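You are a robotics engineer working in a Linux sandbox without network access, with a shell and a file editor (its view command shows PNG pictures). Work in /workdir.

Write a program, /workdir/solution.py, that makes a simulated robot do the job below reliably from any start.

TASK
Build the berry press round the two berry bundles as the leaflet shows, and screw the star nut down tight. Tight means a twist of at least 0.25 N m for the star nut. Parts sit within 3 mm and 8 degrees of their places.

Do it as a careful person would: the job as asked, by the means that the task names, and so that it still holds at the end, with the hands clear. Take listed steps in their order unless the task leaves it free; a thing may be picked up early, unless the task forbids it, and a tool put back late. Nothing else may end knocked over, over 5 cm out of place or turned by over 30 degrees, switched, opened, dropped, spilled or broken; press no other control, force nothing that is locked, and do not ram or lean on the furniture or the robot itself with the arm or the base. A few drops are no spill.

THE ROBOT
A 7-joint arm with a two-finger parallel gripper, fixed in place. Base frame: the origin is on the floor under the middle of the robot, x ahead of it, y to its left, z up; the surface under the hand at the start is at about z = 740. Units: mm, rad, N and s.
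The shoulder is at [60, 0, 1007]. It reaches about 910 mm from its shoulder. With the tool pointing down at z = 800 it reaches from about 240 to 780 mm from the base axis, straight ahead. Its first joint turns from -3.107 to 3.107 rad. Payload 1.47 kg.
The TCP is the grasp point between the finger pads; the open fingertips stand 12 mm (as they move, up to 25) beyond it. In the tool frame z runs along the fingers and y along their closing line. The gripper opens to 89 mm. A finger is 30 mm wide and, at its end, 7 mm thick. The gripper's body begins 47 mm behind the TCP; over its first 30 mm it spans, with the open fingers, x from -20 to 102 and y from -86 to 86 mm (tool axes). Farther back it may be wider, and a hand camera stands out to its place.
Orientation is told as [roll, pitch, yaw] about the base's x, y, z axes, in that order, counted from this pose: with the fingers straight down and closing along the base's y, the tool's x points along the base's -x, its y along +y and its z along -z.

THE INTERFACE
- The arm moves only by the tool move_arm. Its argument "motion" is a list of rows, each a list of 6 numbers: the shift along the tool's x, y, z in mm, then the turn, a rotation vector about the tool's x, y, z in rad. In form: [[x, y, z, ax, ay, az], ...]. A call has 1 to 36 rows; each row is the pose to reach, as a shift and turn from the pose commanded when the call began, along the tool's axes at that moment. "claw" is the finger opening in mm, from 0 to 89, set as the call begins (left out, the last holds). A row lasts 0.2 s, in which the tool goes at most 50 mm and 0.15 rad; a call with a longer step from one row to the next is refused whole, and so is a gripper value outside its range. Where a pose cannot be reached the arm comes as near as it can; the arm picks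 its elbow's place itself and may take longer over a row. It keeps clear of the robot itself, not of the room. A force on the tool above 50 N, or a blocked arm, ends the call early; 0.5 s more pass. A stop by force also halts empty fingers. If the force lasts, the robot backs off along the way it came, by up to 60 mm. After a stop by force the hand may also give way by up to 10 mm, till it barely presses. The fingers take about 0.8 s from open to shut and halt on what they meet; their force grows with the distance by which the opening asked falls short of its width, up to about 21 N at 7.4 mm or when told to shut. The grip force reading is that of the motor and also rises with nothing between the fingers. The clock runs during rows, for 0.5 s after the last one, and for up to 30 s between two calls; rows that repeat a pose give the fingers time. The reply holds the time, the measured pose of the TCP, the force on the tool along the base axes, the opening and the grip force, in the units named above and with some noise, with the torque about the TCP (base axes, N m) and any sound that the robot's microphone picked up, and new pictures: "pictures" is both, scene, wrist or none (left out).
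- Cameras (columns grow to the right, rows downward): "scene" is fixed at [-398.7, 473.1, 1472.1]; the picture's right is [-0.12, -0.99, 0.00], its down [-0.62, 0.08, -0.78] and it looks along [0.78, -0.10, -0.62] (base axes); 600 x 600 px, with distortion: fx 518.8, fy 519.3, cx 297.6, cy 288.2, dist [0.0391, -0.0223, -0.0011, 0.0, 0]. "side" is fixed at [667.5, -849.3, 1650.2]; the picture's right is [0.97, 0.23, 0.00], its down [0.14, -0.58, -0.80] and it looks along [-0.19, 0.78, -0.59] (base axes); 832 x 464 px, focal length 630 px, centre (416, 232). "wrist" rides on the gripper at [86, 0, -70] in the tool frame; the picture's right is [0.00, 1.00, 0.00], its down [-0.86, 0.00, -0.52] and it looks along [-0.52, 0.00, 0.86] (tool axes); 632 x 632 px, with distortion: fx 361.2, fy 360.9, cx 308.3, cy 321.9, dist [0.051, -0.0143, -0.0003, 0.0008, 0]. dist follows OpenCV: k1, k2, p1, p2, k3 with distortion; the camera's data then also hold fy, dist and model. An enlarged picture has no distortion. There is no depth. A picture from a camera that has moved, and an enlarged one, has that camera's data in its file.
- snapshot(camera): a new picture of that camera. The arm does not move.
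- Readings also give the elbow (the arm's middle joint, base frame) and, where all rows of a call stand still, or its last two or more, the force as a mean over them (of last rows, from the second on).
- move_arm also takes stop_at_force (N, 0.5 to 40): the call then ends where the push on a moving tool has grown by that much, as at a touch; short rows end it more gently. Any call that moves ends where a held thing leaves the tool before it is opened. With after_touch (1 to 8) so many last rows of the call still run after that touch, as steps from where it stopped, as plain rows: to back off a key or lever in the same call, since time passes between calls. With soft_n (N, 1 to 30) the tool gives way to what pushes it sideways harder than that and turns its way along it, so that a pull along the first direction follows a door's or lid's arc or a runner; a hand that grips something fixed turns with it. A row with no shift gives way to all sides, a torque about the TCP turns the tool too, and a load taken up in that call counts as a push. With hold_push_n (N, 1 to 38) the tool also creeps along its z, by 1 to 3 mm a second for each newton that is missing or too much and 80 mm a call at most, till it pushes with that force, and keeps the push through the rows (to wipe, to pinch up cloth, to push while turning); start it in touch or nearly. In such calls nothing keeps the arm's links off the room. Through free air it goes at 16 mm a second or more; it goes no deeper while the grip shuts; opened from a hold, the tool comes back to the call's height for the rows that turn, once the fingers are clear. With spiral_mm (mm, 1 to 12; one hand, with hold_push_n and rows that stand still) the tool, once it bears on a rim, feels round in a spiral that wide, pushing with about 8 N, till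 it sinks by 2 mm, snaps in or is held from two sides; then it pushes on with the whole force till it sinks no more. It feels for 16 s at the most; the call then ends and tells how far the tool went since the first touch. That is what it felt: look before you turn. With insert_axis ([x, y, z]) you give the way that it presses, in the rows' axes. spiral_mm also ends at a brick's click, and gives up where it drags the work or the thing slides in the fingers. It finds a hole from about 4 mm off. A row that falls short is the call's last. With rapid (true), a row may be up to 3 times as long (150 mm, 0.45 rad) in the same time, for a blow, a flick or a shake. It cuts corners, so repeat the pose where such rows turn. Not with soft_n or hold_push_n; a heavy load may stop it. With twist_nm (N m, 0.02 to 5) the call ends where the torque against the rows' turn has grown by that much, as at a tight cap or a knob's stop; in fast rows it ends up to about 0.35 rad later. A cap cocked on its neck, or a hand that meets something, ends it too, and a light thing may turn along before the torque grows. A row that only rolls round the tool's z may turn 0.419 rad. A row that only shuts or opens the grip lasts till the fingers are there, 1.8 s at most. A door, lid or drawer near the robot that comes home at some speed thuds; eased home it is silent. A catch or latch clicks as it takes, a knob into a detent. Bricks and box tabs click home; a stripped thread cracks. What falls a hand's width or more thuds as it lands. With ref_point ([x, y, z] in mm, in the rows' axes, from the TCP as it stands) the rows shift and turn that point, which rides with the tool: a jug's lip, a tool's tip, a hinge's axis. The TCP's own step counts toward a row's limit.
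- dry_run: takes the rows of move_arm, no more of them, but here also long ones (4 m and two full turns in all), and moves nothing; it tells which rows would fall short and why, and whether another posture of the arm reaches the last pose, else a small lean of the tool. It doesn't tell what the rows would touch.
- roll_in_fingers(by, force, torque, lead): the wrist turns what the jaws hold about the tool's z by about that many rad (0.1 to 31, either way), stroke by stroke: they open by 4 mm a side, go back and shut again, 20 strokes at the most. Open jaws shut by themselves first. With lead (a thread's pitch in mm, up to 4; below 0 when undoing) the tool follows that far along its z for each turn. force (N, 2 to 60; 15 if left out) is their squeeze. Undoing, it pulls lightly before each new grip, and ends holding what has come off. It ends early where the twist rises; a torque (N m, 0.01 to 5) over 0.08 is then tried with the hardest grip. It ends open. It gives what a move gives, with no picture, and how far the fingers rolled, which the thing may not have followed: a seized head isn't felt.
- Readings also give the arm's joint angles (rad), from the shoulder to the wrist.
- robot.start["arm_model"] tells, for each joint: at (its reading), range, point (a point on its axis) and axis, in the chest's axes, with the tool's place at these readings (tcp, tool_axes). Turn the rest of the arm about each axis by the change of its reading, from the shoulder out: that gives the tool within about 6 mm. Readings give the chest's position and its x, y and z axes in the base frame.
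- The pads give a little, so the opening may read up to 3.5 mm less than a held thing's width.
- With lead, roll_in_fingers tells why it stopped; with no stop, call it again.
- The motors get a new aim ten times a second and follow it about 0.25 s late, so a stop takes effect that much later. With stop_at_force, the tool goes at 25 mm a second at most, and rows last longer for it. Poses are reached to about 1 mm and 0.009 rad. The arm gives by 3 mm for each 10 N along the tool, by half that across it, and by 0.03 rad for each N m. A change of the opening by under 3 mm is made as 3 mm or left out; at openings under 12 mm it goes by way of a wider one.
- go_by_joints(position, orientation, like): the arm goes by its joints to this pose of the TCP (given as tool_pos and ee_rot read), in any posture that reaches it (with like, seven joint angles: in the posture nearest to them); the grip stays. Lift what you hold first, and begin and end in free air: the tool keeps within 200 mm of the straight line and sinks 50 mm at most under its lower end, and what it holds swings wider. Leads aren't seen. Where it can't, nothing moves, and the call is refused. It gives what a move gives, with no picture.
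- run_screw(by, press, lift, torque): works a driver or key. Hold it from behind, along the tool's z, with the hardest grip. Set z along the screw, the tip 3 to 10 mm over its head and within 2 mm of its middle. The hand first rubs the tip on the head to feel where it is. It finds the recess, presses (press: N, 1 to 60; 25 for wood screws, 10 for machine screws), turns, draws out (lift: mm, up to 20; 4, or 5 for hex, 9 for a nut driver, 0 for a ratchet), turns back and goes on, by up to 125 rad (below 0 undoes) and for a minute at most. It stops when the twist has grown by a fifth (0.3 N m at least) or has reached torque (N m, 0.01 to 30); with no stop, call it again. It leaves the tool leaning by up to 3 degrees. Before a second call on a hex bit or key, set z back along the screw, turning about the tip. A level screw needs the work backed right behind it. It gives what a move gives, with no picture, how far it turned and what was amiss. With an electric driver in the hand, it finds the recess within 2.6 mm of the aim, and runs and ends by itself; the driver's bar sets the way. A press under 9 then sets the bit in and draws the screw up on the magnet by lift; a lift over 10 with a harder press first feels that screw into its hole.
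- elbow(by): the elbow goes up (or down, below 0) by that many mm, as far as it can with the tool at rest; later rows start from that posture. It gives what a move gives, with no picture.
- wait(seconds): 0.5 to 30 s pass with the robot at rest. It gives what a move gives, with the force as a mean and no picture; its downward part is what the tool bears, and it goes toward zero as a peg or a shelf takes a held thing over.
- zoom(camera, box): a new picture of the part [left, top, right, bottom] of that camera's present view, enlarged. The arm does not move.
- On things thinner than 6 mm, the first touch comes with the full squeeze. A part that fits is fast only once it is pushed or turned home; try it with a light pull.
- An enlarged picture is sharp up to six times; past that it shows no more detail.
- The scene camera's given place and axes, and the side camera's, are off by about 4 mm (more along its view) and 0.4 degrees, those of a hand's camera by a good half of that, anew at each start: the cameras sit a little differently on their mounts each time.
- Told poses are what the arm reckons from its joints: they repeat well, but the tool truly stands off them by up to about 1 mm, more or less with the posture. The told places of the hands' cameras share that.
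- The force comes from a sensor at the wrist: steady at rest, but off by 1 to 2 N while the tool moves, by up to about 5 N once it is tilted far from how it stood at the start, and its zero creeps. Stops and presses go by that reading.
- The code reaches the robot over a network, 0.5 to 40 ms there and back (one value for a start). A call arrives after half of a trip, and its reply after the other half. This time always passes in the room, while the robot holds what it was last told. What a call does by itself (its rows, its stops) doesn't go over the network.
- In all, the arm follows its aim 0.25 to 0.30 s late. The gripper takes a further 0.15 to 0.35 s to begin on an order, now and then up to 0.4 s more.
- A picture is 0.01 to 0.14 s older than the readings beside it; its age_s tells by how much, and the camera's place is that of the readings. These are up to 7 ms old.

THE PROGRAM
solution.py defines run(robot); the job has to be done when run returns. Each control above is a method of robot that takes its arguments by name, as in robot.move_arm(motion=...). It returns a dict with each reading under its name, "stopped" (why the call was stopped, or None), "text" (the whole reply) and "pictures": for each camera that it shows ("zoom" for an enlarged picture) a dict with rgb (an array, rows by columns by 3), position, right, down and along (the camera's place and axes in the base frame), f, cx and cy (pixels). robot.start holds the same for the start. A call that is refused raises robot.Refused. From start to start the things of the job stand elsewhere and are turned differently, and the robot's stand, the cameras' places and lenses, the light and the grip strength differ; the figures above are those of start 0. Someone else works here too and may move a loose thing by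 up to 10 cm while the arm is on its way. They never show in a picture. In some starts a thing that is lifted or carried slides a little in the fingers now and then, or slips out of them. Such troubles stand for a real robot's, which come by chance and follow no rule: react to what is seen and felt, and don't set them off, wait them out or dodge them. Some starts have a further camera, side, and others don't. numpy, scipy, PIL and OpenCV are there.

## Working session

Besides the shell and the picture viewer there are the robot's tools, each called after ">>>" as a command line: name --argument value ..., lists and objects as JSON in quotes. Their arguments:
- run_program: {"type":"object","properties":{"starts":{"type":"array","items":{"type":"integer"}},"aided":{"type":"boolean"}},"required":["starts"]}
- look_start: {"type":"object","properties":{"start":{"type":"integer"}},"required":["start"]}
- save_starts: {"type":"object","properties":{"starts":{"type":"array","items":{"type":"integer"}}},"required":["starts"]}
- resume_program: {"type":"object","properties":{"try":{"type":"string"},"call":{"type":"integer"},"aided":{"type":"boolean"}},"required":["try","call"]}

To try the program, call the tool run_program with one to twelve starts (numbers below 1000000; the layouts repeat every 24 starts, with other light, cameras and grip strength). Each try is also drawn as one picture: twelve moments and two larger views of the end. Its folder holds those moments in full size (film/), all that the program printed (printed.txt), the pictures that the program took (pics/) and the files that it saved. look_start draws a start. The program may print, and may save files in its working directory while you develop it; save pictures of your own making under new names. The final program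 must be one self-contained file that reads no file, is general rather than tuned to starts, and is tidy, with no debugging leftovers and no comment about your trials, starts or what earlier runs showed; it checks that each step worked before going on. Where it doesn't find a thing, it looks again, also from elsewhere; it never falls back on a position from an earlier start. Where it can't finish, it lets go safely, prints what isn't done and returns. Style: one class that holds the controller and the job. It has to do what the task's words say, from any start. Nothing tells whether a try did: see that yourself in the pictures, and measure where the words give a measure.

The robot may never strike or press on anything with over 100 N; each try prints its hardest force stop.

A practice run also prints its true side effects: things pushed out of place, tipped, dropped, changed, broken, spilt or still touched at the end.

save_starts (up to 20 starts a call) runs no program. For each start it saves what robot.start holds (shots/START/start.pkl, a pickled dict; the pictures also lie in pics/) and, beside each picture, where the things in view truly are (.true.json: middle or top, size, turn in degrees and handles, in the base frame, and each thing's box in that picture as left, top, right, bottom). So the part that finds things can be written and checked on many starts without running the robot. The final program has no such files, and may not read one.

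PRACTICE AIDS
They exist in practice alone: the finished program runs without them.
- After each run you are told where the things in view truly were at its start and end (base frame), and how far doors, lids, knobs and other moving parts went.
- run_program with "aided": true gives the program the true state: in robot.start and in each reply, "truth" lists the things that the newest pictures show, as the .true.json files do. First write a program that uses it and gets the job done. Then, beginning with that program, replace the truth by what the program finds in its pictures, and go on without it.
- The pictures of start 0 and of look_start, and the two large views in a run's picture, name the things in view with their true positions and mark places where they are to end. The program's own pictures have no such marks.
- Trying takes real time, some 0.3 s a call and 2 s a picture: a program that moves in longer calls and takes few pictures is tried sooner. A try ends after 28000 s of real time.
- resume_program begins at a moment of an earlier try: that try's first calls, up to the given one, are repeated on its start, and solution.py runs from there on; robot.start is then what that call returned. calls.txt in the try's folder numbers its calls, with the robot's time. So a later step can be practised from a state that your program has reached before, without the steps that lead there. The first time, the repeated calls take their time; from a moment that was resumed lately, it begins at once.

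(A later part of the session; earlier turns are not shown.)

>>> run_program --starts '[228,229,230,231,232,233,234,235,236,237,238,239]' --aided false

```text
start 228: the program ran to its end; ended at 987 s after 487 calls; force stops 0; side effects: none; picture: runs/029_start228/film.png
truly, at the start (base frame, mm): berry bundle middle [406.0, 672.0, 776.0], turned -57.0 degrees; berry bundle middle [194.0, 543.0, 776.0], turned -139.0 degrees; oak stave middle [277.0, 455.0, 798.0], turned -30.0 degrees; oak stave middle [315.0, 434.0, 798.0], turned -30.0 degrees; oak stave middle [353.0, 412.0, 798.0], turned -30.0 degrees; oak stave middle [391.0, 390.0, 798.0], turned -30.0 degrees; oak stave middle [430.0, 368.0, 798.0], turned -30.0 degrees; oak stave middle [585.0, 136.0, 798.0], turned -38.0 degrees; oak stave middle [619.0, 109.0, 798.0], turned -38.0 degrees; oak stave middle [654.0, 81.0, 798.0], turned -38.0 degrees; oak stave middle [689.0, 54.0, 798.0], turned -38.0 degrees; oak stave middle [723.0, 27.0, 798.0], turned -38.0 degrees; black hoop middle [527.0, 500.0, 747.0], turned 59.0 degrees; rimmed top hoop middle [833.0, 154.0, 748.0], turned -121.0 degrees; pressing plate middle [895.0, -48.0, 760.0], turned 52.0 degrees; pressing block middle [599.0, 29.0, 751.0], turned 139.0 degrees
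truly, at the end (base frame, mm): berry bundle middle [604.0, 287.0, 798.0], turned -46.0 degrees; berry bundle middle [571.0, 321.0, 798.0], turned 134.0 degrees; oak stave middle [578.0, 355.0, 812.0], turned -81.0 degrees; oak stave middle [611.0, 350.0, 812.0], turned -117.0 degrees; oak stave middle [551.0, 341.0, 812.0], turned -45.0 degrees; oak stave middle [536.0, 313.0, 812.0], turned -9.0 degrees; oak stave middle [541.0, 280.0, 812.0], turned 27.0 degrees; oak stave middle [563.0, 258.0, 812.0], turned 63.0 degrees; oak stave middle [595.0, 253.0, 812.0], turned 99.0 degrees; oak stave middle [624.0, 267.0, 812.0], turned -45.0 degrees; oak stave middle [638.0, 295.0, 812.0], turned -10.0 degrees; oak stave middle [633.0, 328.0, 812.0], turned 26.0 degrees; black hoop middle [587.0, 303.0, 787.0], turned 135.0 degrees; rimmed top hoop middle [587.0, 304.0, 857.0], turned -46.0 degrees; pressing plate middle [587.0, 305.0, 854.0], turned 72.0 degrees; pressing block middle [588.0, 304.0, 885.0], turned 136.0 degrees
The press is built and the star nut is tight.

start 229: the program ran to its end; ended at 1079 s after 525 calls; force stops 0; side effects: none; picture: runs/029_start229/film.png
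truly, at the start (base frame, mm): berry bundle middle [130.0, 500.0, 776.0], turned 164.0 degrees; berry bundle middle [443.0, 699.0, 776.0], turned 48.0 degrees; oak stave middle [238.0, 446.0, 798.0], turned -37.0 degrees; oak stave middle [273.0, 419.0, 798.0], turned -37.0 degrees; oak stave middle [308.0, 393.0, 798.0], turned -37.0 degrees; oak stave middle [343.0, 366.0, 798.0], turned -37.0 degrees; oak stave middle [378.0, 339.0, 798.0], turned -37.0 degrees; oak stave middle [510.0, 178.0, 798.0], turned -40.0 degrees; oak stave middle [544.0, 150.0, 798.0], turned -40.0 degrees; oak stave middle [578.0, 122.0, 798.0], turned -40.0 degrees; oak stave middle [612.0, 94.0, 798.0], turned -40.0 degrees; oak stave middle [646.0, 66.0, 798.0], turned -40.0 degrees; black hoop middle [236.0, 681.0, 747.0], turned -79.0 degrees; rimmed top hoop middle [695.0, 257.0, 748.0], turned 101.0 degrees; pressing plate middle [759.0, 29.0, 760.0], turned -102.0 degrees; pressing block middle [432.0, 579.0, 751.0], turned -177.0 degrees
truly, at the end (base frame, mm): berry bundle middle [499.0, 391.0, 798.0], turned 135.0 degrees; berry bundle middle [533.0, 357.0, 798.0], turned -46.0 degrees; oak stave middle [470.0, 351.0, 812.0], turned -153.0 degrees; oak stave middle [465.0, 382.0, 812.0], turned -9.0 degrees; oak stave middle [508.0, 426.0, 812.0], turned 99.0 degrees; oak stave middle [540.0, 420.0, 812.0], turned -117.0 degrees; oak stave middle [479.0, 411.0, 812.0], turned -45.0 degrees; oak stave middle [493.0, 329.0, 812.0], turned 63.0 degrees; oak stave middle [525.0, 323.0, 812.0], turned 99.0 degrees; oak stave middle [553.0, 338.0, 812.0], turned -45.0 degrees; oak stave middle [568.0, 367.0, 812.0], turned -9.0 degrees; oak stave middle [562.0, 398.0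, 812.0], turned 27.0 degrees; black hoop middle [516.0, 374.0, 787.0], turned -45.0 degrees; rimmed top hoop middle [516.0, 376.0, 857.0], turned 135.0 degrees; pressing plate middle [517.0, 375.0, 854.0], turned -76.0 degrees; pressing block middle [516.0, 375.0, 885.0], turned 136.0 degrees
The press is built and the star nut is tight.

start 230: the program ran to its end; ended at 946 s after 460 calls; force stops 0; side effects: none; picture: runs/029_start230/film.png
truly, at the start (base frame, mm): berry bundle middle [206.0, 592.0, 776.0], turned 127.0 degrees; berry bundle middle [93.0, 543.0, 776.0], turned -171.0 degrees; oak stave middle [142.0, 368.0, 798.0], turned -27.0 degrees; oak stave middle [181.0, 348.0, 798.0], turned -27.0 degrees; oak stave middle [220.0, 328.0, 798.0], turned -27.0 degrees; oak stave middle [259.0, 308.0, 798.0], turned -27.0 degrees; oak stave middle [298.0, 288.0, 798.0], turned -27.0 degrees; oak stave middle [564.0, 25.0, 798.0], turned -42.0 degrees; oak stave middle [597.0, -5.0, 798.0], turned -42.0 degrees; oak stave middle [629.0, -34.0, 798.0], turned -42.0 degrees; oak stave middle [662.0, -64.0, 798.0], turned -42.0 degrees; oak stave middle [694.0, -94.0, 798.0], turned -42.0 degrees; black hoop middle [350.0, 471.0, 747.0], turned 36.0 degrees; rimmed top hoop middle [654.0, 178.0, 748.0], turned 28.0 degrees; pressing plate middle [854.0, -48.0, 760.0], turned -153.0 degrees; pressing block middle [495.0, 81.0, 751.0], turned -106.0 degrees
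truly, at the end (base frame, mm): berry bundle middle [498.0, 251.0, 798.0], turned -46.0 degrees; berry bundle middle [464.0, 286.0, 798.0], turned 135.0 degrees; oak stave middle [435.0, 245.0, 812.0], turned -154.0 degrees; oak stave middle [444.0, 306.0, 812.0], turned -45.0 degrees; oak stave middle [504.0, 315.0, 812.0], turned -117.0 degrees; oak stave middle [473.0, 320.0, 812.0], turned -81.0 degrees; oak stave middle [429.0, 276.0, 812.0], turned -9.0 degrees; oak stave middle [457.0, 222.0, 812.0], turned 63.0 degrees; oak stave middle [489.0, 217.0, 812.0], turned 100.0 degrees; oak stave middle [517.0, 232.0, 812.0], turned -45.0 degrees; oak stave middle [532.0, 260.0, 812.0], turned -9.0 degrees; oak stave middle [527.0, 292.0, 812.0], turned 26.0 degrees; black hoop middle [481.0, 269.0, 787.0], turned -45.0 degrees; rimmed top hoop middle [481.0, 269.0, 857.0], turned 135.0 degrees; pressing plate middle [481.0, 269.0, 854.0], turned -124.0 degrees; pressing block middle [480.0, 268.0, 885.0], turned -45.0 degrees
The press is built and the star nut is tight.

start 231: the program ran to its end; ended at 1106 s after 548 calls; force stops 0; side effects: none; picture: runs/029_start231/film.png
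truly, at the start (base frame, mm): berry bundle middle [713.0, 18.0, 776.0], turned 59.0 degrees; berry bundle middle [679.0, 367.0, 776.0], turned 1.0 degrees; oak stave middle [486.0, 339.0, 798.0], turned -105.0 degrees; oak stave middle [475.0, 297.0, 798.0], turned -105.0 degrees; oak stave middle [463.0, 254.0, 798.0], turned -105.0 degrees; oak stave middle [452.0, 212.0, 798.0], turned -105.0 degrees; oak stave middle [440.0, 169.0, 798.0], turned -105.0 degrees; oak stave middle [516.0, -247.0, 798.0], turned -91.0 degrees; oak stave middle [515.0, -291.0, 798.0], turned -91.0 degrees; oak stave middle [514.0, -335.0, 798.0], turned -91.0 degrees; oak stave middle [513.0, -379.0, 798.0], turned -91.0 degrees; oak stave middle [512.0, -423.0, 798.0], turned -91.0 degrees; black hoop middle [658.0, 152.0, 747.0], turned -176.0 degrees; rimmed top hoop middle [674.0, -201.0, 748.0], turned -151.0 degrees; pressing plate middle [634.0, -450.0, 760.0], turned -165.0 degrees; pressing block middle [479.0, 65.0, 751.0], turned 119.0 degrees
truly, at the end (base frame, mm): berry bundle middle [630.0, -27.0, 798.0], turned 90.0 degrees; berry bundle middle [629.0, -74.0, 798.0], turned -90.0 degrees; oak stave middle [599.0, -92.0, 812.0], turned -126.0 degrees; oak stave middle [599.0, -8.0, 812.0], turned 126.0 degrees; oak stave middle [630.0, 2.0, 812.0], turned 90.0 degrees; oak stave middle [661.0, -8.0, 812.0], turned -126.0 degrees; oak stave middle [680.0, -34.0, 812.0], turned -162.0 degrees; oak stave middle [580.0, -34.0, 812.0], turned -18.0 degrees; oak stave middle [581.0, -66.0, 812.0], turned 18.0 degrees; oak stave middle [629.0, -102.0, 812.0], turned -90.0 degrees; oak stave middle [660.0, -93.0, 812.0], turned -54.0 degrees; oak stave middle [680.0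, -66.0, 812.0], turned -18.0 degrees; black hoop middle [631.0, -50.0, 787.0], turned 90.0 degrees; rimmed top hoop middle [630.0, -51.0, 857.0], turned -90.0 degrees; pressing plate middle [630.0, -51.0, 854.0], turned -131.0 degrees; pressing block middle [630.0, -50.0, 885.0], turned 90.0 degrees
The press is built and the star nut is tight.

start 232: the program ran to its end; ended at 1146 s after 561 calls; force stops 0; side effects: none; picture: runs/029_start232/film.png
truly, at the start (base frame, mm): berry bundle middle [227.0, 690.0, 776.0], turned 3.0 degrees; berry bundle middle [405.0, 653.0, 776.0], turned -33.0 degrees; oak stave middle [165.0, 378.0, 798.0], turned -25.0 degrees; oak stave middle [205.0, 360.0, 798.0], turned -25.0 degrees; oak stave middle [244.0, 341.0, 798.0], turned -25.0 degrees; oak stave middle [284.0, 322.0, 798.0], turned -25.0 degrees; oak stave middle [324.0, 304.0, 798.0], turned -25.0 degrees; oak stave middle [499.0, 87.0, 798.0], turned -40.0 degrees; oak stave middle [532.0, 59.0, 798.0], turned -40.0 degrees; oak stave middle [566.0, 31.0, 798.0], turned -40.0 degrees; oak stave middle [600.0, 2.0, 798.0], turned -40.0 degrees; oak stave middle [634.0, -26.0, 798.0], turned -40.0 degrees; black hoop middle [379.0, 446.0, 747.0], turned -131.0 degrees; rimmed top hoop middle [726.0, 114.0, 748.0], turned -80.0 degrees; pressing plate middle [777.0, -93.0, 760.0], turned -68.0 degrees; pressing block middle [396.0, 151.0, 751.0], turned 65.0 degrees
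truly, at the end (base frame, mm): berry bundle middle [500.0, 321.0, 798.0], turned 134.0 degrees; berry bundle middle [532.0, 288.0, 798.0], turned -46.0 degrees; oak stave middle [465.0, 312.0, 812.0], turned -9.0 degrees; oak stave middle [508.0, 355.0, 812.0], turned -82.0 degrees; oak stave middle [540.0, 350.0, 812.0], turned -117.0 degrees; oak stave middle [479.0, 341.0, 812.0], turned -45.0 degrees; oak stave middle [470.0, 281.0, 812.0], turned 28.0 degrees; oak stave middle [493.0, 258.0, 812.0], turned 63.0 degrees; oak stave middle [525.0, 253.0, 812.0], turned 100.0 degrees; oak stave middle [553.0, 267.0, 812.0], turned -45.0 degrees; oak stave middle [567.0, 296.0, 812.0], turned -9.0 degrees; oak stave middle [563.0, 328.0, 812.0], turned 27.0 degrees; black hoop middle [516.0, 305.0, 787.0], turned 135.0 degrees; rimmed top hoop middle [514.0, 305.0, 857.0], turned -44.0 degrees; pressing plate middle [517.0, 303.0, 854.0], turned -12.0 degrees; pressing block middle [516.0, 303.0, 885.0], turned 134.0 degrees
The press is built and the star nut is tight.

start 233: the program ran to its end; ended at 579 s after 311 calls; force stops 0; side effects: none; picture: runs/029_start233/film.png
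truly, at the start (base frame, mm): berry bundle middle [587.0, 522.0, 776.0], turned 91.0 degrees; berry bundle middle [383.0, 670.0, 776.0], turned -39.0 degrees; oak stave middle [228.0, 579.0, 798.0], turned -52.0 degrees; oak stave middle [255.0, 545.0, 798.0], turned -52.0 degrees; oak stave middle [282.0, 510.0, 798.0], turned -52.0 degrees; oak stave middle [309.0, 475.0, 798.0], turned -52.0 degrees; oak stave middle [336.0, 440.0, 798.0], turned -52.0 degrees; oak stave middle [671.0, 141.0, 798.0], turned -73.0 degrees; oak stave middle [684.0, 99.0, 798.0], turned -73.0 degrees; oak stave middle [697.0, 57.0, 798.0], turned -73.0 degrees; oak stave middle [710.0, 15.0, 798.0], turned -73.0 degrees; oak stave middle [723.0, -27.0, 798.0], turned -73.0 degrees; black hoop middle [452.0, 549.0, 747.0], turned 50.0 degrees; rimmed top hoop middle [726.0, 249.0, 748.0], turned 139.0 degrees; pressing plate middle [567.0, 191.0, 760.0], turned -179.0 degrees; pressing block middle [475.0, 270.0, 751.0], turned -103.0 degrees
truly, at the end (base frame, mm): berry bundle middle [571.0, 392.0, 798.0], turned 134.0 degrees; berry bundle middle [604.0, 358.0, 798.0], turned -45.0 degrees; oak stave middle [228.0, 580.0, 798.0], turned -52.0 degrees; oak stave middle [255.0, 545.0, 798.0], turned -52.0 degrees; oak stave middle [279.0, 514.0, 798.0], turned -52.0 degrees; oak stave middle [579.0, 426.0, 812.0], turned -82.0 degrees; oak stave middle [611.0, 421.0, 812.0], turned -117.0 degrees; oak stave middle [671.0, 141.0, 798.0], turned -73.0 degrees; oak stave middle [684.0, 99.0, 798.0], turned -73.0 degrees; oak stave middle [697.0, 57.0, 798.0], turned -73.0 degrees; oak stave middle [710.0, 15.0, 798.0], turned -73.0 degrees; oak stave middle [723.0, -27.0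, 798.0], turned -73.0 degrees; black hoop middle [452.0, 549.0, 747.0], turned 50.0 degrees; rimmed top hoop middle [726.0, 249.0, 748.0], turned 139.0 degrees; pressing plate middle [567.0, 191.0, 760.0], turned -179.0 degrees; pressing block middle [475.0, 270.0, 751.0], turned -103.0 degrees
Not finished: the stave does not go into its place. Still to do: stave, black hoop, top hoop, plate, block, nut, tightening the nut.

start 234: the program ran to its end; ended at 1050 s after 516 calls; force stops 0; side effects: none; picture: runs/029_start234/film.png
truly, at the start (base frame, mm): berry bundle middle [126.0, 512.0, 776.0], turned -69.0 degrees; berry bundle middle [268.0, 824.0, 776.0], turned -151.0 degrees; oak stave middle [160.0, 454.0, 798.0], turned -51.0 degrees; oak stave middle [187.0, 419.0, 798.0], turned -51.0 degrees; oak stave middle [215.0, 385.0, 798.0], turned -51.0 degrees; oak stave middle [243.0, 351.0, 798.0], turned -51.0 degrees; oak stave middle [270.0, 317.0, 798.0], turned -51.0 degrees; oak stave middle [510.0, 180.0, 798.0], turned -52.0 degrees; oak stave middle [537.0, 145.0, 798.0], turned -52.0 degrees; oak stave middle [564.0, 111.0, 798.0], turned -52.0 degrees; oak stave middle [592.0, 76.0, 798.0], turned -52.0 degrees; oak stave middle [619.0, 41.0, 798.0], turned -52.0 degrees; black hoop middle [325.0, 522.0, 747.0], turned 53.0 degrees; rimmed top hoop middle [611.0, 273.0, 748.0], turned 34.0 degrees; pressing plate middle [749.0, -29.0, 760.0], turned -113.0 degrees; pressing block middle [250.0, 713.0, 751.0], turned -145.0 degrees
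truly, at the end (base frame, mm): berry bundle middle [429.0, 392.0, 798.0], turned 135.0 degrees; berry bundle middle [462.0, 357.0, 798.0], turned -45.0 degrees; oak stave middle [400.0, 351.0, 812.0], turned -153.0 degrees; oak stave middle [394.0, 382.0, 812.0], turned 171.0 degrees; oak stave middle [409.0, 411.0, 812.0], turned -45.0 degrees; oak stave middle [437.0, 426.0, 812.0], turned -81.0 degrees; oak stave middle [469.0, 421.0, 812.0], turned -118.0 degrees; oak stave middle [422.0, 328.0, 812.0], turned 63.0 degrees; oak stave middle [453.0, 323.0, 812.0], turned 99.0 degrees; oak stave middle [482.0, 337.0, 812.0], turned -45.0 degrees; oak stave middle [497.0, 366.0, 812.0], turned -9.0 degrees; oak stave middle [492.0, 398.0, 812.0], turned 27.0 degrees; black hoop middle [446.0, 376.0, 787.0], turned -45.0 degrees; rimmed top hoop middle [446.0, 375.0, 857.0], turned 135.0 degrees; pressing plate middle [446.0, 375.0, 854.0], turned -61.0 degrees; pressing block middle [445.0, 375.0, 885.0], turned -45.0 degrees
The press is built and the star nut is tight.

start 235: the program ran to its end; ended at 1112 s after 545 calls; force stops 0; side effects: none; picture: runs/029_start235/film.png
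truly, at the start (base frame, mm): berry bundle middle [458.0, 689.0, 776.0], turned 63.0 degrees; berry bundle middle [332.0, 598.0, 776.0], turned 106.0 degrees; oak stave middle [177.0, 425.0, 798.0], turned -26.0 degrees; oak stave middle [217.0, 406.0, 798.0], turned -26.0 degrees; oak stave middle [256.0, 387.0, 798.0], turned -26.0 degrees; oak stave middle [296.0, 368.0, 798.0], turned -26.0 degrees; oak stave middle [336.0, 349.0, 798.0], turned -26.0 degrees; oak stave middle [490.0, 83.0, 798.0], turned -41.0 degrees; oak stave middle [523.0, 54.0, 798.0], turned -41.0 degrees; oak stave middle [557.0, 26.0, 798.0], turned -41.0 degrees; oak stave middle [590.0, -3.0, 798.0], turned -41.0 degrees; oak stave middle [623.0, -32.0, 798.0], turned -41.0 degrees; black hoop middle [403.0, 499.0, 747.0], turned 43.0 degrees; rimmed top hoop middle [727.0, 201.0, 748.0], turned 153.0 degrees; pressing plate middle [773.0, -44.0, 760.0], turned 123.0 degrees; pressing block middle [548.0, 445.0, 751.0], turned -10.0 degrees
truly, at the end (base frame, mm): berry bundle middle [532.0, 287.0, 798.0], turned -45.0 degrees; berry bundle middle [500.0, 321.0, 798.0], turned 135.0 degrees; oak stave middle [470.0, 280.0, 812.0], turned -154.0 degrees; oak stave middle [508.0, 356.0, 812.0], turned -81.0 degrees; oak stave middle [540.0, 351.0, 812.0], turned -117.0 degrees; oak stave middle [480.0, 341.0, 812.0], turned -45.0 degrees; oak stave middle [493.0, 257.0, 812.0], turned 63.0 degrees; oak stave middle [465.0, 313.0, 812.0], turned -9.0 degrees; oak stave middle [525.0, 253.0, 812.0], turned 100.0 degrees; oak stave middle [553.0, 267.0, 812.0], turned -45.0 degrees; oak stave middle [568.0, 296.0, 812.0], turned -9.0 degrees; oak stave middle [563.0, 328.0,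 812.0], turned 27.0 degrees; black hoop middle [516.0, 305.0, 787.0], turned -45.0 degrees; rimmed top hoop middle [517.0, 305.0, 857.0], turned 135.0 degrees; pressing plate middle [517.0, 304.0, 854.0], turned 155.0 degrees; pressing block middle [516.0, 304.0, 885.0], turned -45.0 degrees
The press is built and the star nut is tight.

start 236: the program ran to its end; ended at 1183 s after 569 calls; force stops 0; side effects: none; picture: runs/029_start236/film.png
truly, at the start (base frame, mm): berry bundle middle [96.0, 484.0, 776.0], turned -82.0 degrees; berry bundle middle [314.0, 704.0, 776.0], turned -26.0 degrees; oak stave middle [126.0, 565.0, 798.0], turned -46.0 degrees; oak stave middle [157.0, 533.0, 798.0], turned -46.0 degrees; oak stave middle [187.0, 501.0, 798.0], turned -46.0 degrees; oak stave middle [218.0, 469.0, 798.0], turned -46.0 degrees; oak stave middle [248.0, 438.0, 798.0], turned -46.0 degrees; oak stave middle [606.0, 264.0, 798.0], turned -50.0 degrees; oak stave middle [635.0, 230.0, 798.0], turned -50.0 degrees; oak stave middle [663.0, 197.0, 798.0], turned -50.0 degrees; oak stave middle [692.0, 163.0, 798.0], turned -50.0 degrees; oak stave middle [720.0, 130.0, 798.0], turned -50.0 degrees; black hoop middle [356.0, 519.0, 747.0], turned 156.0 degrees; rimmed top hoop middle [839.0, 305.0, 748.0], turned -24.0 degrees; pressing plate middle [655.0, 14.0, 760.0], turned -85.0 degrees; pressing block middle [208.0, 634.0, 751.0], turned -113.0 degrees
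truly, at the end (base frame, mm): berry bundle middle [464.0, 427.0, 798.0], turned 135.0 degrees; berry bundle middle [498.0, 393.0, 798.0], turned -45.0 degrees; oak stave middle [435.0, 386.0, 812.0], turned -153.0 degrees; oak stave middle [429.0, 418.0, 812.0], turned -8.0 degrees; oak stave middle [444.0, 447.0, 812.0], turned -45.0 degrees; oak stave middle [473.0, 461.0, 812.0], turned -81.0 degrees; oak stave middle [504.0, 456.0, 812.0], turned -117.0 degrees; oak stave middle [458.0, 364.0, 812.0], turned -117.0 degrees; oak stave middle [489.0, 359.0, 812.0], turned -80.0 degrees; oak stave middle [517.0, 373.0, 812.0], turned -45.0 degrees; oak stave middle [532.0, 402.0, 812.0], turned -9.0 degrees; oak stave middle [527.0, 434.0, 812.0], turned 26.0 degrees; black hoop middle [479.0, 411.0, 787.0], turned 134.0 degrees; rimmed top hoop middle [482.0, 410.0, 857.0], turned -45.0 degrees; pressing plate middle [481.0, 410.0, 854.0], turned -40.0 degrees; pressing block middle [480.0, 410.0, 885.0], turned 135.0 degrees
The press is built and the star nut is tight.

start 237: the program ran to its end; ended at 1014 s after 500 calls; force stops 0; side effects: none; picture: runs/029_start237/film.png
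truly, at the start (base frame, mm): berry bundle middle [388.0, 459.0, 776.0], turned 8.0 degrees; berry bundle middle [497.0, 438.0, 776.0], turned -135.0 degrees; oak stave middle [17.0, 449.0, 798.0], turned -22.0 degrees; oak stave middle [58.0, 433.0, 798.0], turned -22.0 degrees; oak stave middle [98.0, 417.0, 798.0], turned -22.0 degrees; oak stave middle [139.0, 400.0, 798.0], turned -22.0 degrees; oak stave middle [180.0, 384.0, 798.0], turned -22.0 degrees; oak stave middle [373.0, 107.0, 798.0], turned -36.0 degrees; oak stave middle [409.0, 81.0, 798.0], turned -36.0 degrees; oak stave middle [444.0, 55.0, 798.0], turned -36.0 degrees; oak stave middle [480.0, 29.0, 798.0], turned -36.0 degrees; oak stave middle [515.0, 3.0, 798.0], turned -36.0 degrees; black hoop middle [272.0, 509.0, 747.0], turned 41.0 degrees; rimmed top hoop middle [547.0, 275.0, 748.0], turned -143.0 degrees; pressing plate middle [765.0, 218.0, 760.0], turned 143.0 degrees; pressing block middle [256.0, 339.0, 751.0], turned 161.0 degrees
truly, at the end (base frame, mm): berry bundle middle [394.0, 357.0, 798.0], turned 134.0 degrees; berry bundle middle [427.0, 323.0, 798.0], turned -45.0 degrees; oak stave middle [462.0, 332.0, 812.0], turned 171.0 degrees; oak stave middle [447.0, 303.0, 812.0], turned 135.0 degrees; oak stave middle [387.0, 293.0, 812.0], turned 63.0 degrees; oak stave middle [364.0, 316.0, 812.0], turned -154.0 degrees; oak stave middle [359.0, 347.0, 812.0], turned -9.0 degrees; oak stave middle [433.0, 385.0, 812.0], turned -117.0 degrees; oak stave middle [402.0, 390.0, 812.0], turned -81.0 degrees; oak stave middle [373.0, 376.0, 812.0], turned -45.0 degrees; oak stave middle [419.0, 288.0, 812.0], turned 99.0 degrees; oak stave middle [456.0, 363.0, 812.0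], turned 27.0 degrees; black hoop middle [411.0, 340.0, 787.0], turned -45.0 degrees; rimmed top hoop middle [411.0, 340.0, 857.0], turned -46.0 degrees; pressing plate middle [411.0, 339.0, 854.0], turned -175.0 degrees; pressing block middle [410.0, 340.0, 885.0], turned 135.0 degrees
The press is built and the star nut is tight.

start 238: the program ran to its end; ended at 1062 s after 518 calls; force stops 0; side effects: none; picture: runs/029_start238/film.png
truly, at the start (base frame, mm): berry bundle middle [75.0, 471.0, 776.0], turned -71.0 degrees; berry bundle middle [322.0, 613.0, 776.0], turned -125.0 degrees; oak stave middle [140.0, 431.0, 798.0], turned -42.0 degrees; oak stave middle [173.0, 402.0, 798.0], turned -42.0 degrees; oak stave middle [206.0, 373.0, 798.0], turned -42.0 degrees; oak stave middle [238.0, 343.0, 798.0], turned -42.0 degrees; oak stave middle [271.0, 314.0, 798.0], turned -42.0 degrees; oak stave middle [435.0, 101.0, 798.0], turned -47.0 degrees; oak stave middle [465.0, 69.0, 798.0], turned -47.0 degrees; oak stave middle [495.0, 37.0, 798.0], turned -47.0 degrees; oak stave middle [525.0, 4.0, 798.0], turned -47.0 degrees; oak stave middle [555.0, -28.0, 798.0], turned -47.0 degrees; black hoop middle [326.0, 421.0, 747.0], turned 138.0 degrees; rimmed top hoop middle [633.0, 208.0, 748.0], turned 63.0 degrees; pressing plate middle [734.0, -6.0, 760.0], turned 115.0 degrees; pressing block middle [374.0, 196.0, 751.0], turned 69.0 degrees
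truly, at the end (base frame, mm): berry bundle middle [499.0, 321.0, 798.0], turned 134.0 degrees; berry bundle middle [533.0, 286.0, 798.0], turned -45.0 degrees; oak stave middle [553.0, 267.0, 812.0], turned 135.0 degrees; oak stave middle [493.0, 258.0, 812.0], turned 63.0 degrees; oak stave middle [465.0, 312.0, 812.0], turned -9.0 degrees; oak stave middle [508.0, 356.0, 812.0], turned -81.0 degrees; oak stave middle [540.0, 350.0, 812.0], turned -117.0 degrees; oak stave middle [480.0, 341.0, 812.0], turned -44.0 degrees; oak stave middle [470.0, 280.0, 812.0], turned 27.0 degrees; oak stave middle [524.0, 253.0, 812.0], turned 99.0 degrees; oak stave middle [568.0, 295.0, 812.0], turned -9.0 degrees; oak stave middle [563.0, 328.0, 812.0], turned 27.0 degrees; black hoop middle [517.0, 304.0, 787.0], turned 135.0 degrees; rimmed top hoop middle [516.0, 304.0, 857.0], turned 134.0 degrees; pressing plate middle [517.0, 304.0, 854.0], turned 142.0 degrees; pressing block middle [516.0, 304.0, 885.0], turned -45.0 degrees
The press is built and the star nut is tight.

start 239: the program ran to its end; ended at 1009 s after 473 calls; force stops 0; side effects: none; picture: runs/029_start239/film.png
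truly, at the start (base frame, mm): berry bundle middle [196.0, 443.0, 776.0], turned -114.0 degrees; berry bundle middle [323.0, 620.0, 776.0], turned 158.0 degrees; oak stave middle [327.0, 471.0, 798.0], turned -46.0 degrees; oak stave middle [357.0, 439.0, 798.0], turned -46.0 degrees; oak stave middle [387.0, 407.0, 798.0], turned -46.0 degrees; oak stave middle [418.0, 375.0, 798.0], turned -46.0 degrees; oak stave middle [448.0, 343.0, 798.0], turned -46.0 degrees; oak stave middle [569.0, 94.0, 798.0], turned -49.0 degrees; oak stave middle [598.0, 61.0, 798.0], turned -49.0 degrees; oak stave middle [627.0, 28.0, 798.0], turned -49.0 degrees; oak stave middle [656.0, -6.0, 798.0], turned -49.0 degrees; oak stave middle [685.0, -39.0, 798.0], turned -49.0 degrees; black hoop middle [478.0, 497.0, 747.0], turned 132.0 degrees; rimmed top hoop middle [713.0, 223.0, 748.0], turned 117.0 degrees; pressing plate middle [888.0, 57.0, 760.0], turned 21.0 degrees; pressing block middle [561.0, -10.0, 751.0], turned -56.0 degrees
truly, at the end (base frame, mm): berry bundle middle [535.0, 285.0, 798.0], turned 135.0 degrees; berry bundle middle [569.0, 252.0, 798.0], turned -45.0 degrees; oak stave middle [528.0, 222.0, 812.0], turned -118.0 degrees; oak stave middle [505.0, 245.0, 812.0], turned -153.0 degrees; oak stave middle [501.0, 277.0, 812.0], turned 171.0 degrees; oak stave middle [544.0, 320.0, 812.0], turned -81.0 degrees; oak stave middle [515.0, 306.0, 812.0], turned -46.0 degrees; oak stave middle [575.0, 314.0, 812.0], turned -117.0 degrees; oak stave middle [559.0, 217.0, 812.0], turned -81.0 degrees; oak stave middle [589.0, 232.0, 812.0], turned -45.0 degrees; oak stave middle [603.0, 261.0, 812.0], turned -9.0 degrees; oak stave middle [598.0, 292.0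, 812.0], turned 27.0 degrees; black hoop middle [551.0, 269.0, 787.0], turned 135.0 degrees; rimmed top hoop middle [552.0, 268.0, 857.0], turned 135.0 degrees; pressing plate middle [551.0, 268.0, 854.0], turned 36.0 degrees; pressing block middle [551.0, 268.0, 885.0], turned -45.0 degrees
The press is built and the star nut is tight.
```

```bash
cd /workdir && ls runs/029_start233 runs/029_start233/film; ls runs/029_start233/pics | wc -l; cat runs/029_start233/printed.txt; sed -n 1,400p runs/029_start233/calls.txt | cut -c1-220 | sed -n 60,200p
```

```text
runs/029_start233:
calls.txt
film
film.png
pics
printed.txt
solution.py

runs/029_start233/film:
00_0s.png
01_30s.png
02_62s.png
03_88s.png
04_114s.png
05_145s.png
06_172s.png
07_222s.png
08_285s.png
09_363s.png
10_458s.png
11_579s.png
162
Not finished: the stave does not go into its place. Still to do: stave, black hoop, top hoop, plate, block, nut, tightening the nut.
60 102.3 s move_arm
61 103.4 s wait
62 103.4 s zoom
63 105.0 s move_arm
64 107.9 s move_arm
65 109.1 s move_arm
66 110.6 s move_arm
67 111.7 s wait
68 111.7 s zoom
69 114.0 s go_by_joints
70 115.0 s wait
71 115.0 s zoom
72 121.7 s go_by_joints
73 123.1 s move_arm
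74 124.1 s wait
75 124.1 s zoom
76 125.2 s move_arm
77 127.5 s move_arm
78 128.5 s wait
79 128.6 s zoom
80 129.8 s move_arm
81 131.7 s move_arm
82 134.0 s go_by_joints
83 135.0 s wait
84 135.0 s zoom
85 136.8 s move_arm
86 139.8 s move_arm
87 141.0 s move_arm
88 142.5 s move_arm
89 143.8 s go_by_joints
90 144.8 s wait
91 144.9 s zoom
92 148.8 s go_by_joints
93 150.2 s move_arm
94 151.2 s wait
95 151.2 s zoom
96 152.2 s move_arm
97 154.8 s move_arm
98 155.8 s wait
99 155.8 s zoom
100 157.8 s move_arm
101 159.7 s move_arm
102 161.3 s go_by_joints
103 163.1 s go_by_joints
104 164.1 s go_by_joints
105 165.1 s wait
106 165.1 s zoom
107 166.7 s move_arm
108 172.4 s move_arm
109 173.5 s wait
110 173.5 s zoom
111 175.1 s move_arm
112 178.0 s move_arm
113 179.2 s move_arm
114 180.8 s move_arm
115 181.8 s wait
116 181.8 s zoom
117 184.8 s go_by_joints
118 185.8 s wait
119 185.8 s zoom
120 198.4 s go_by_joints
121 199.7 s move_arm
122 200.8 s wait
123 200.8 s zoom
124 201.6 s move_arm
125 204.1 s move_arm
126 205.2 s wait
127 205.2 s zoom
128 206.6 s move_arm
129 208.6 s move_arm
130 210.5 s go_by_joints
131 211.5 s wait
132 211.6 s zoom
133 215.9 s move_arm
134 216.9 s wait
135 216.9 s zoom
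136 218.9 s move_arm
137 221.7 s move_arm
138 222.8 s move_arm
139 224.4 s move_arm
140 225.4 s wait
141 225.4 s zoom
142 227.4 s go_by_joints
143 228.4 s wait
144 228.4 s zoom
145 243.5 s go_by_joints
146 244.7 s move_arm
147 245.7 s wait
148 245.7 s zoom
149 246.5 s move_arm
150 249.1 s move_arm
151 250.1 s wait
152 250.1 s zoom
153 251.4 s move_arm
154 253.4 s move_arm
155 255.9 s go_by_joints
156 256.9 s wait
157 257.0 s zoom
158 259.2 s move_arm
159 263.2 s move_arm
160 264.2 s wait
161 264.2 s zoom
162 265.6 s move_arm
163 267.9 s move_arm
164 269.1 s move_arm
165 270.8 s move_arm
166 271.8 s wait
167 271.9 s zoom
168 274.6 s go_by_joints
169 275.6 s wait
170 275.7 s zoom
171 284.1 s go_by_joints
172 285.1 s wait
173 285.1 s zoom
174 285.9 s move_arm
175 289.3 s move_arm
176 290.3 s wait
177 290.3 s zoom
178 291.5 s move_arm
179 293.3 s move_arm
180 297.4 s go_by_joints
181 298.4 s wait
182 298.4 s zoom
183 299.6 s move_arm
184 303.0 s go_by_joints
185 304.0 s wait
186 304.0 s zoom
187 304.9 s move_arm
188 306.0 s go_by_joints
189 307.0 s wait
190 307.0 s zoom
191 308.0 s move_arm
192 312.0 s move_arm
193 313.0 s wait
194 313.0 s zoom
195 314.0 s move_arm
196 315.7 s move_arm
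197 318.7 s move_arm
198 319.7 s wait
199 319.7 s zoom
200 320.7 s move_arm
```

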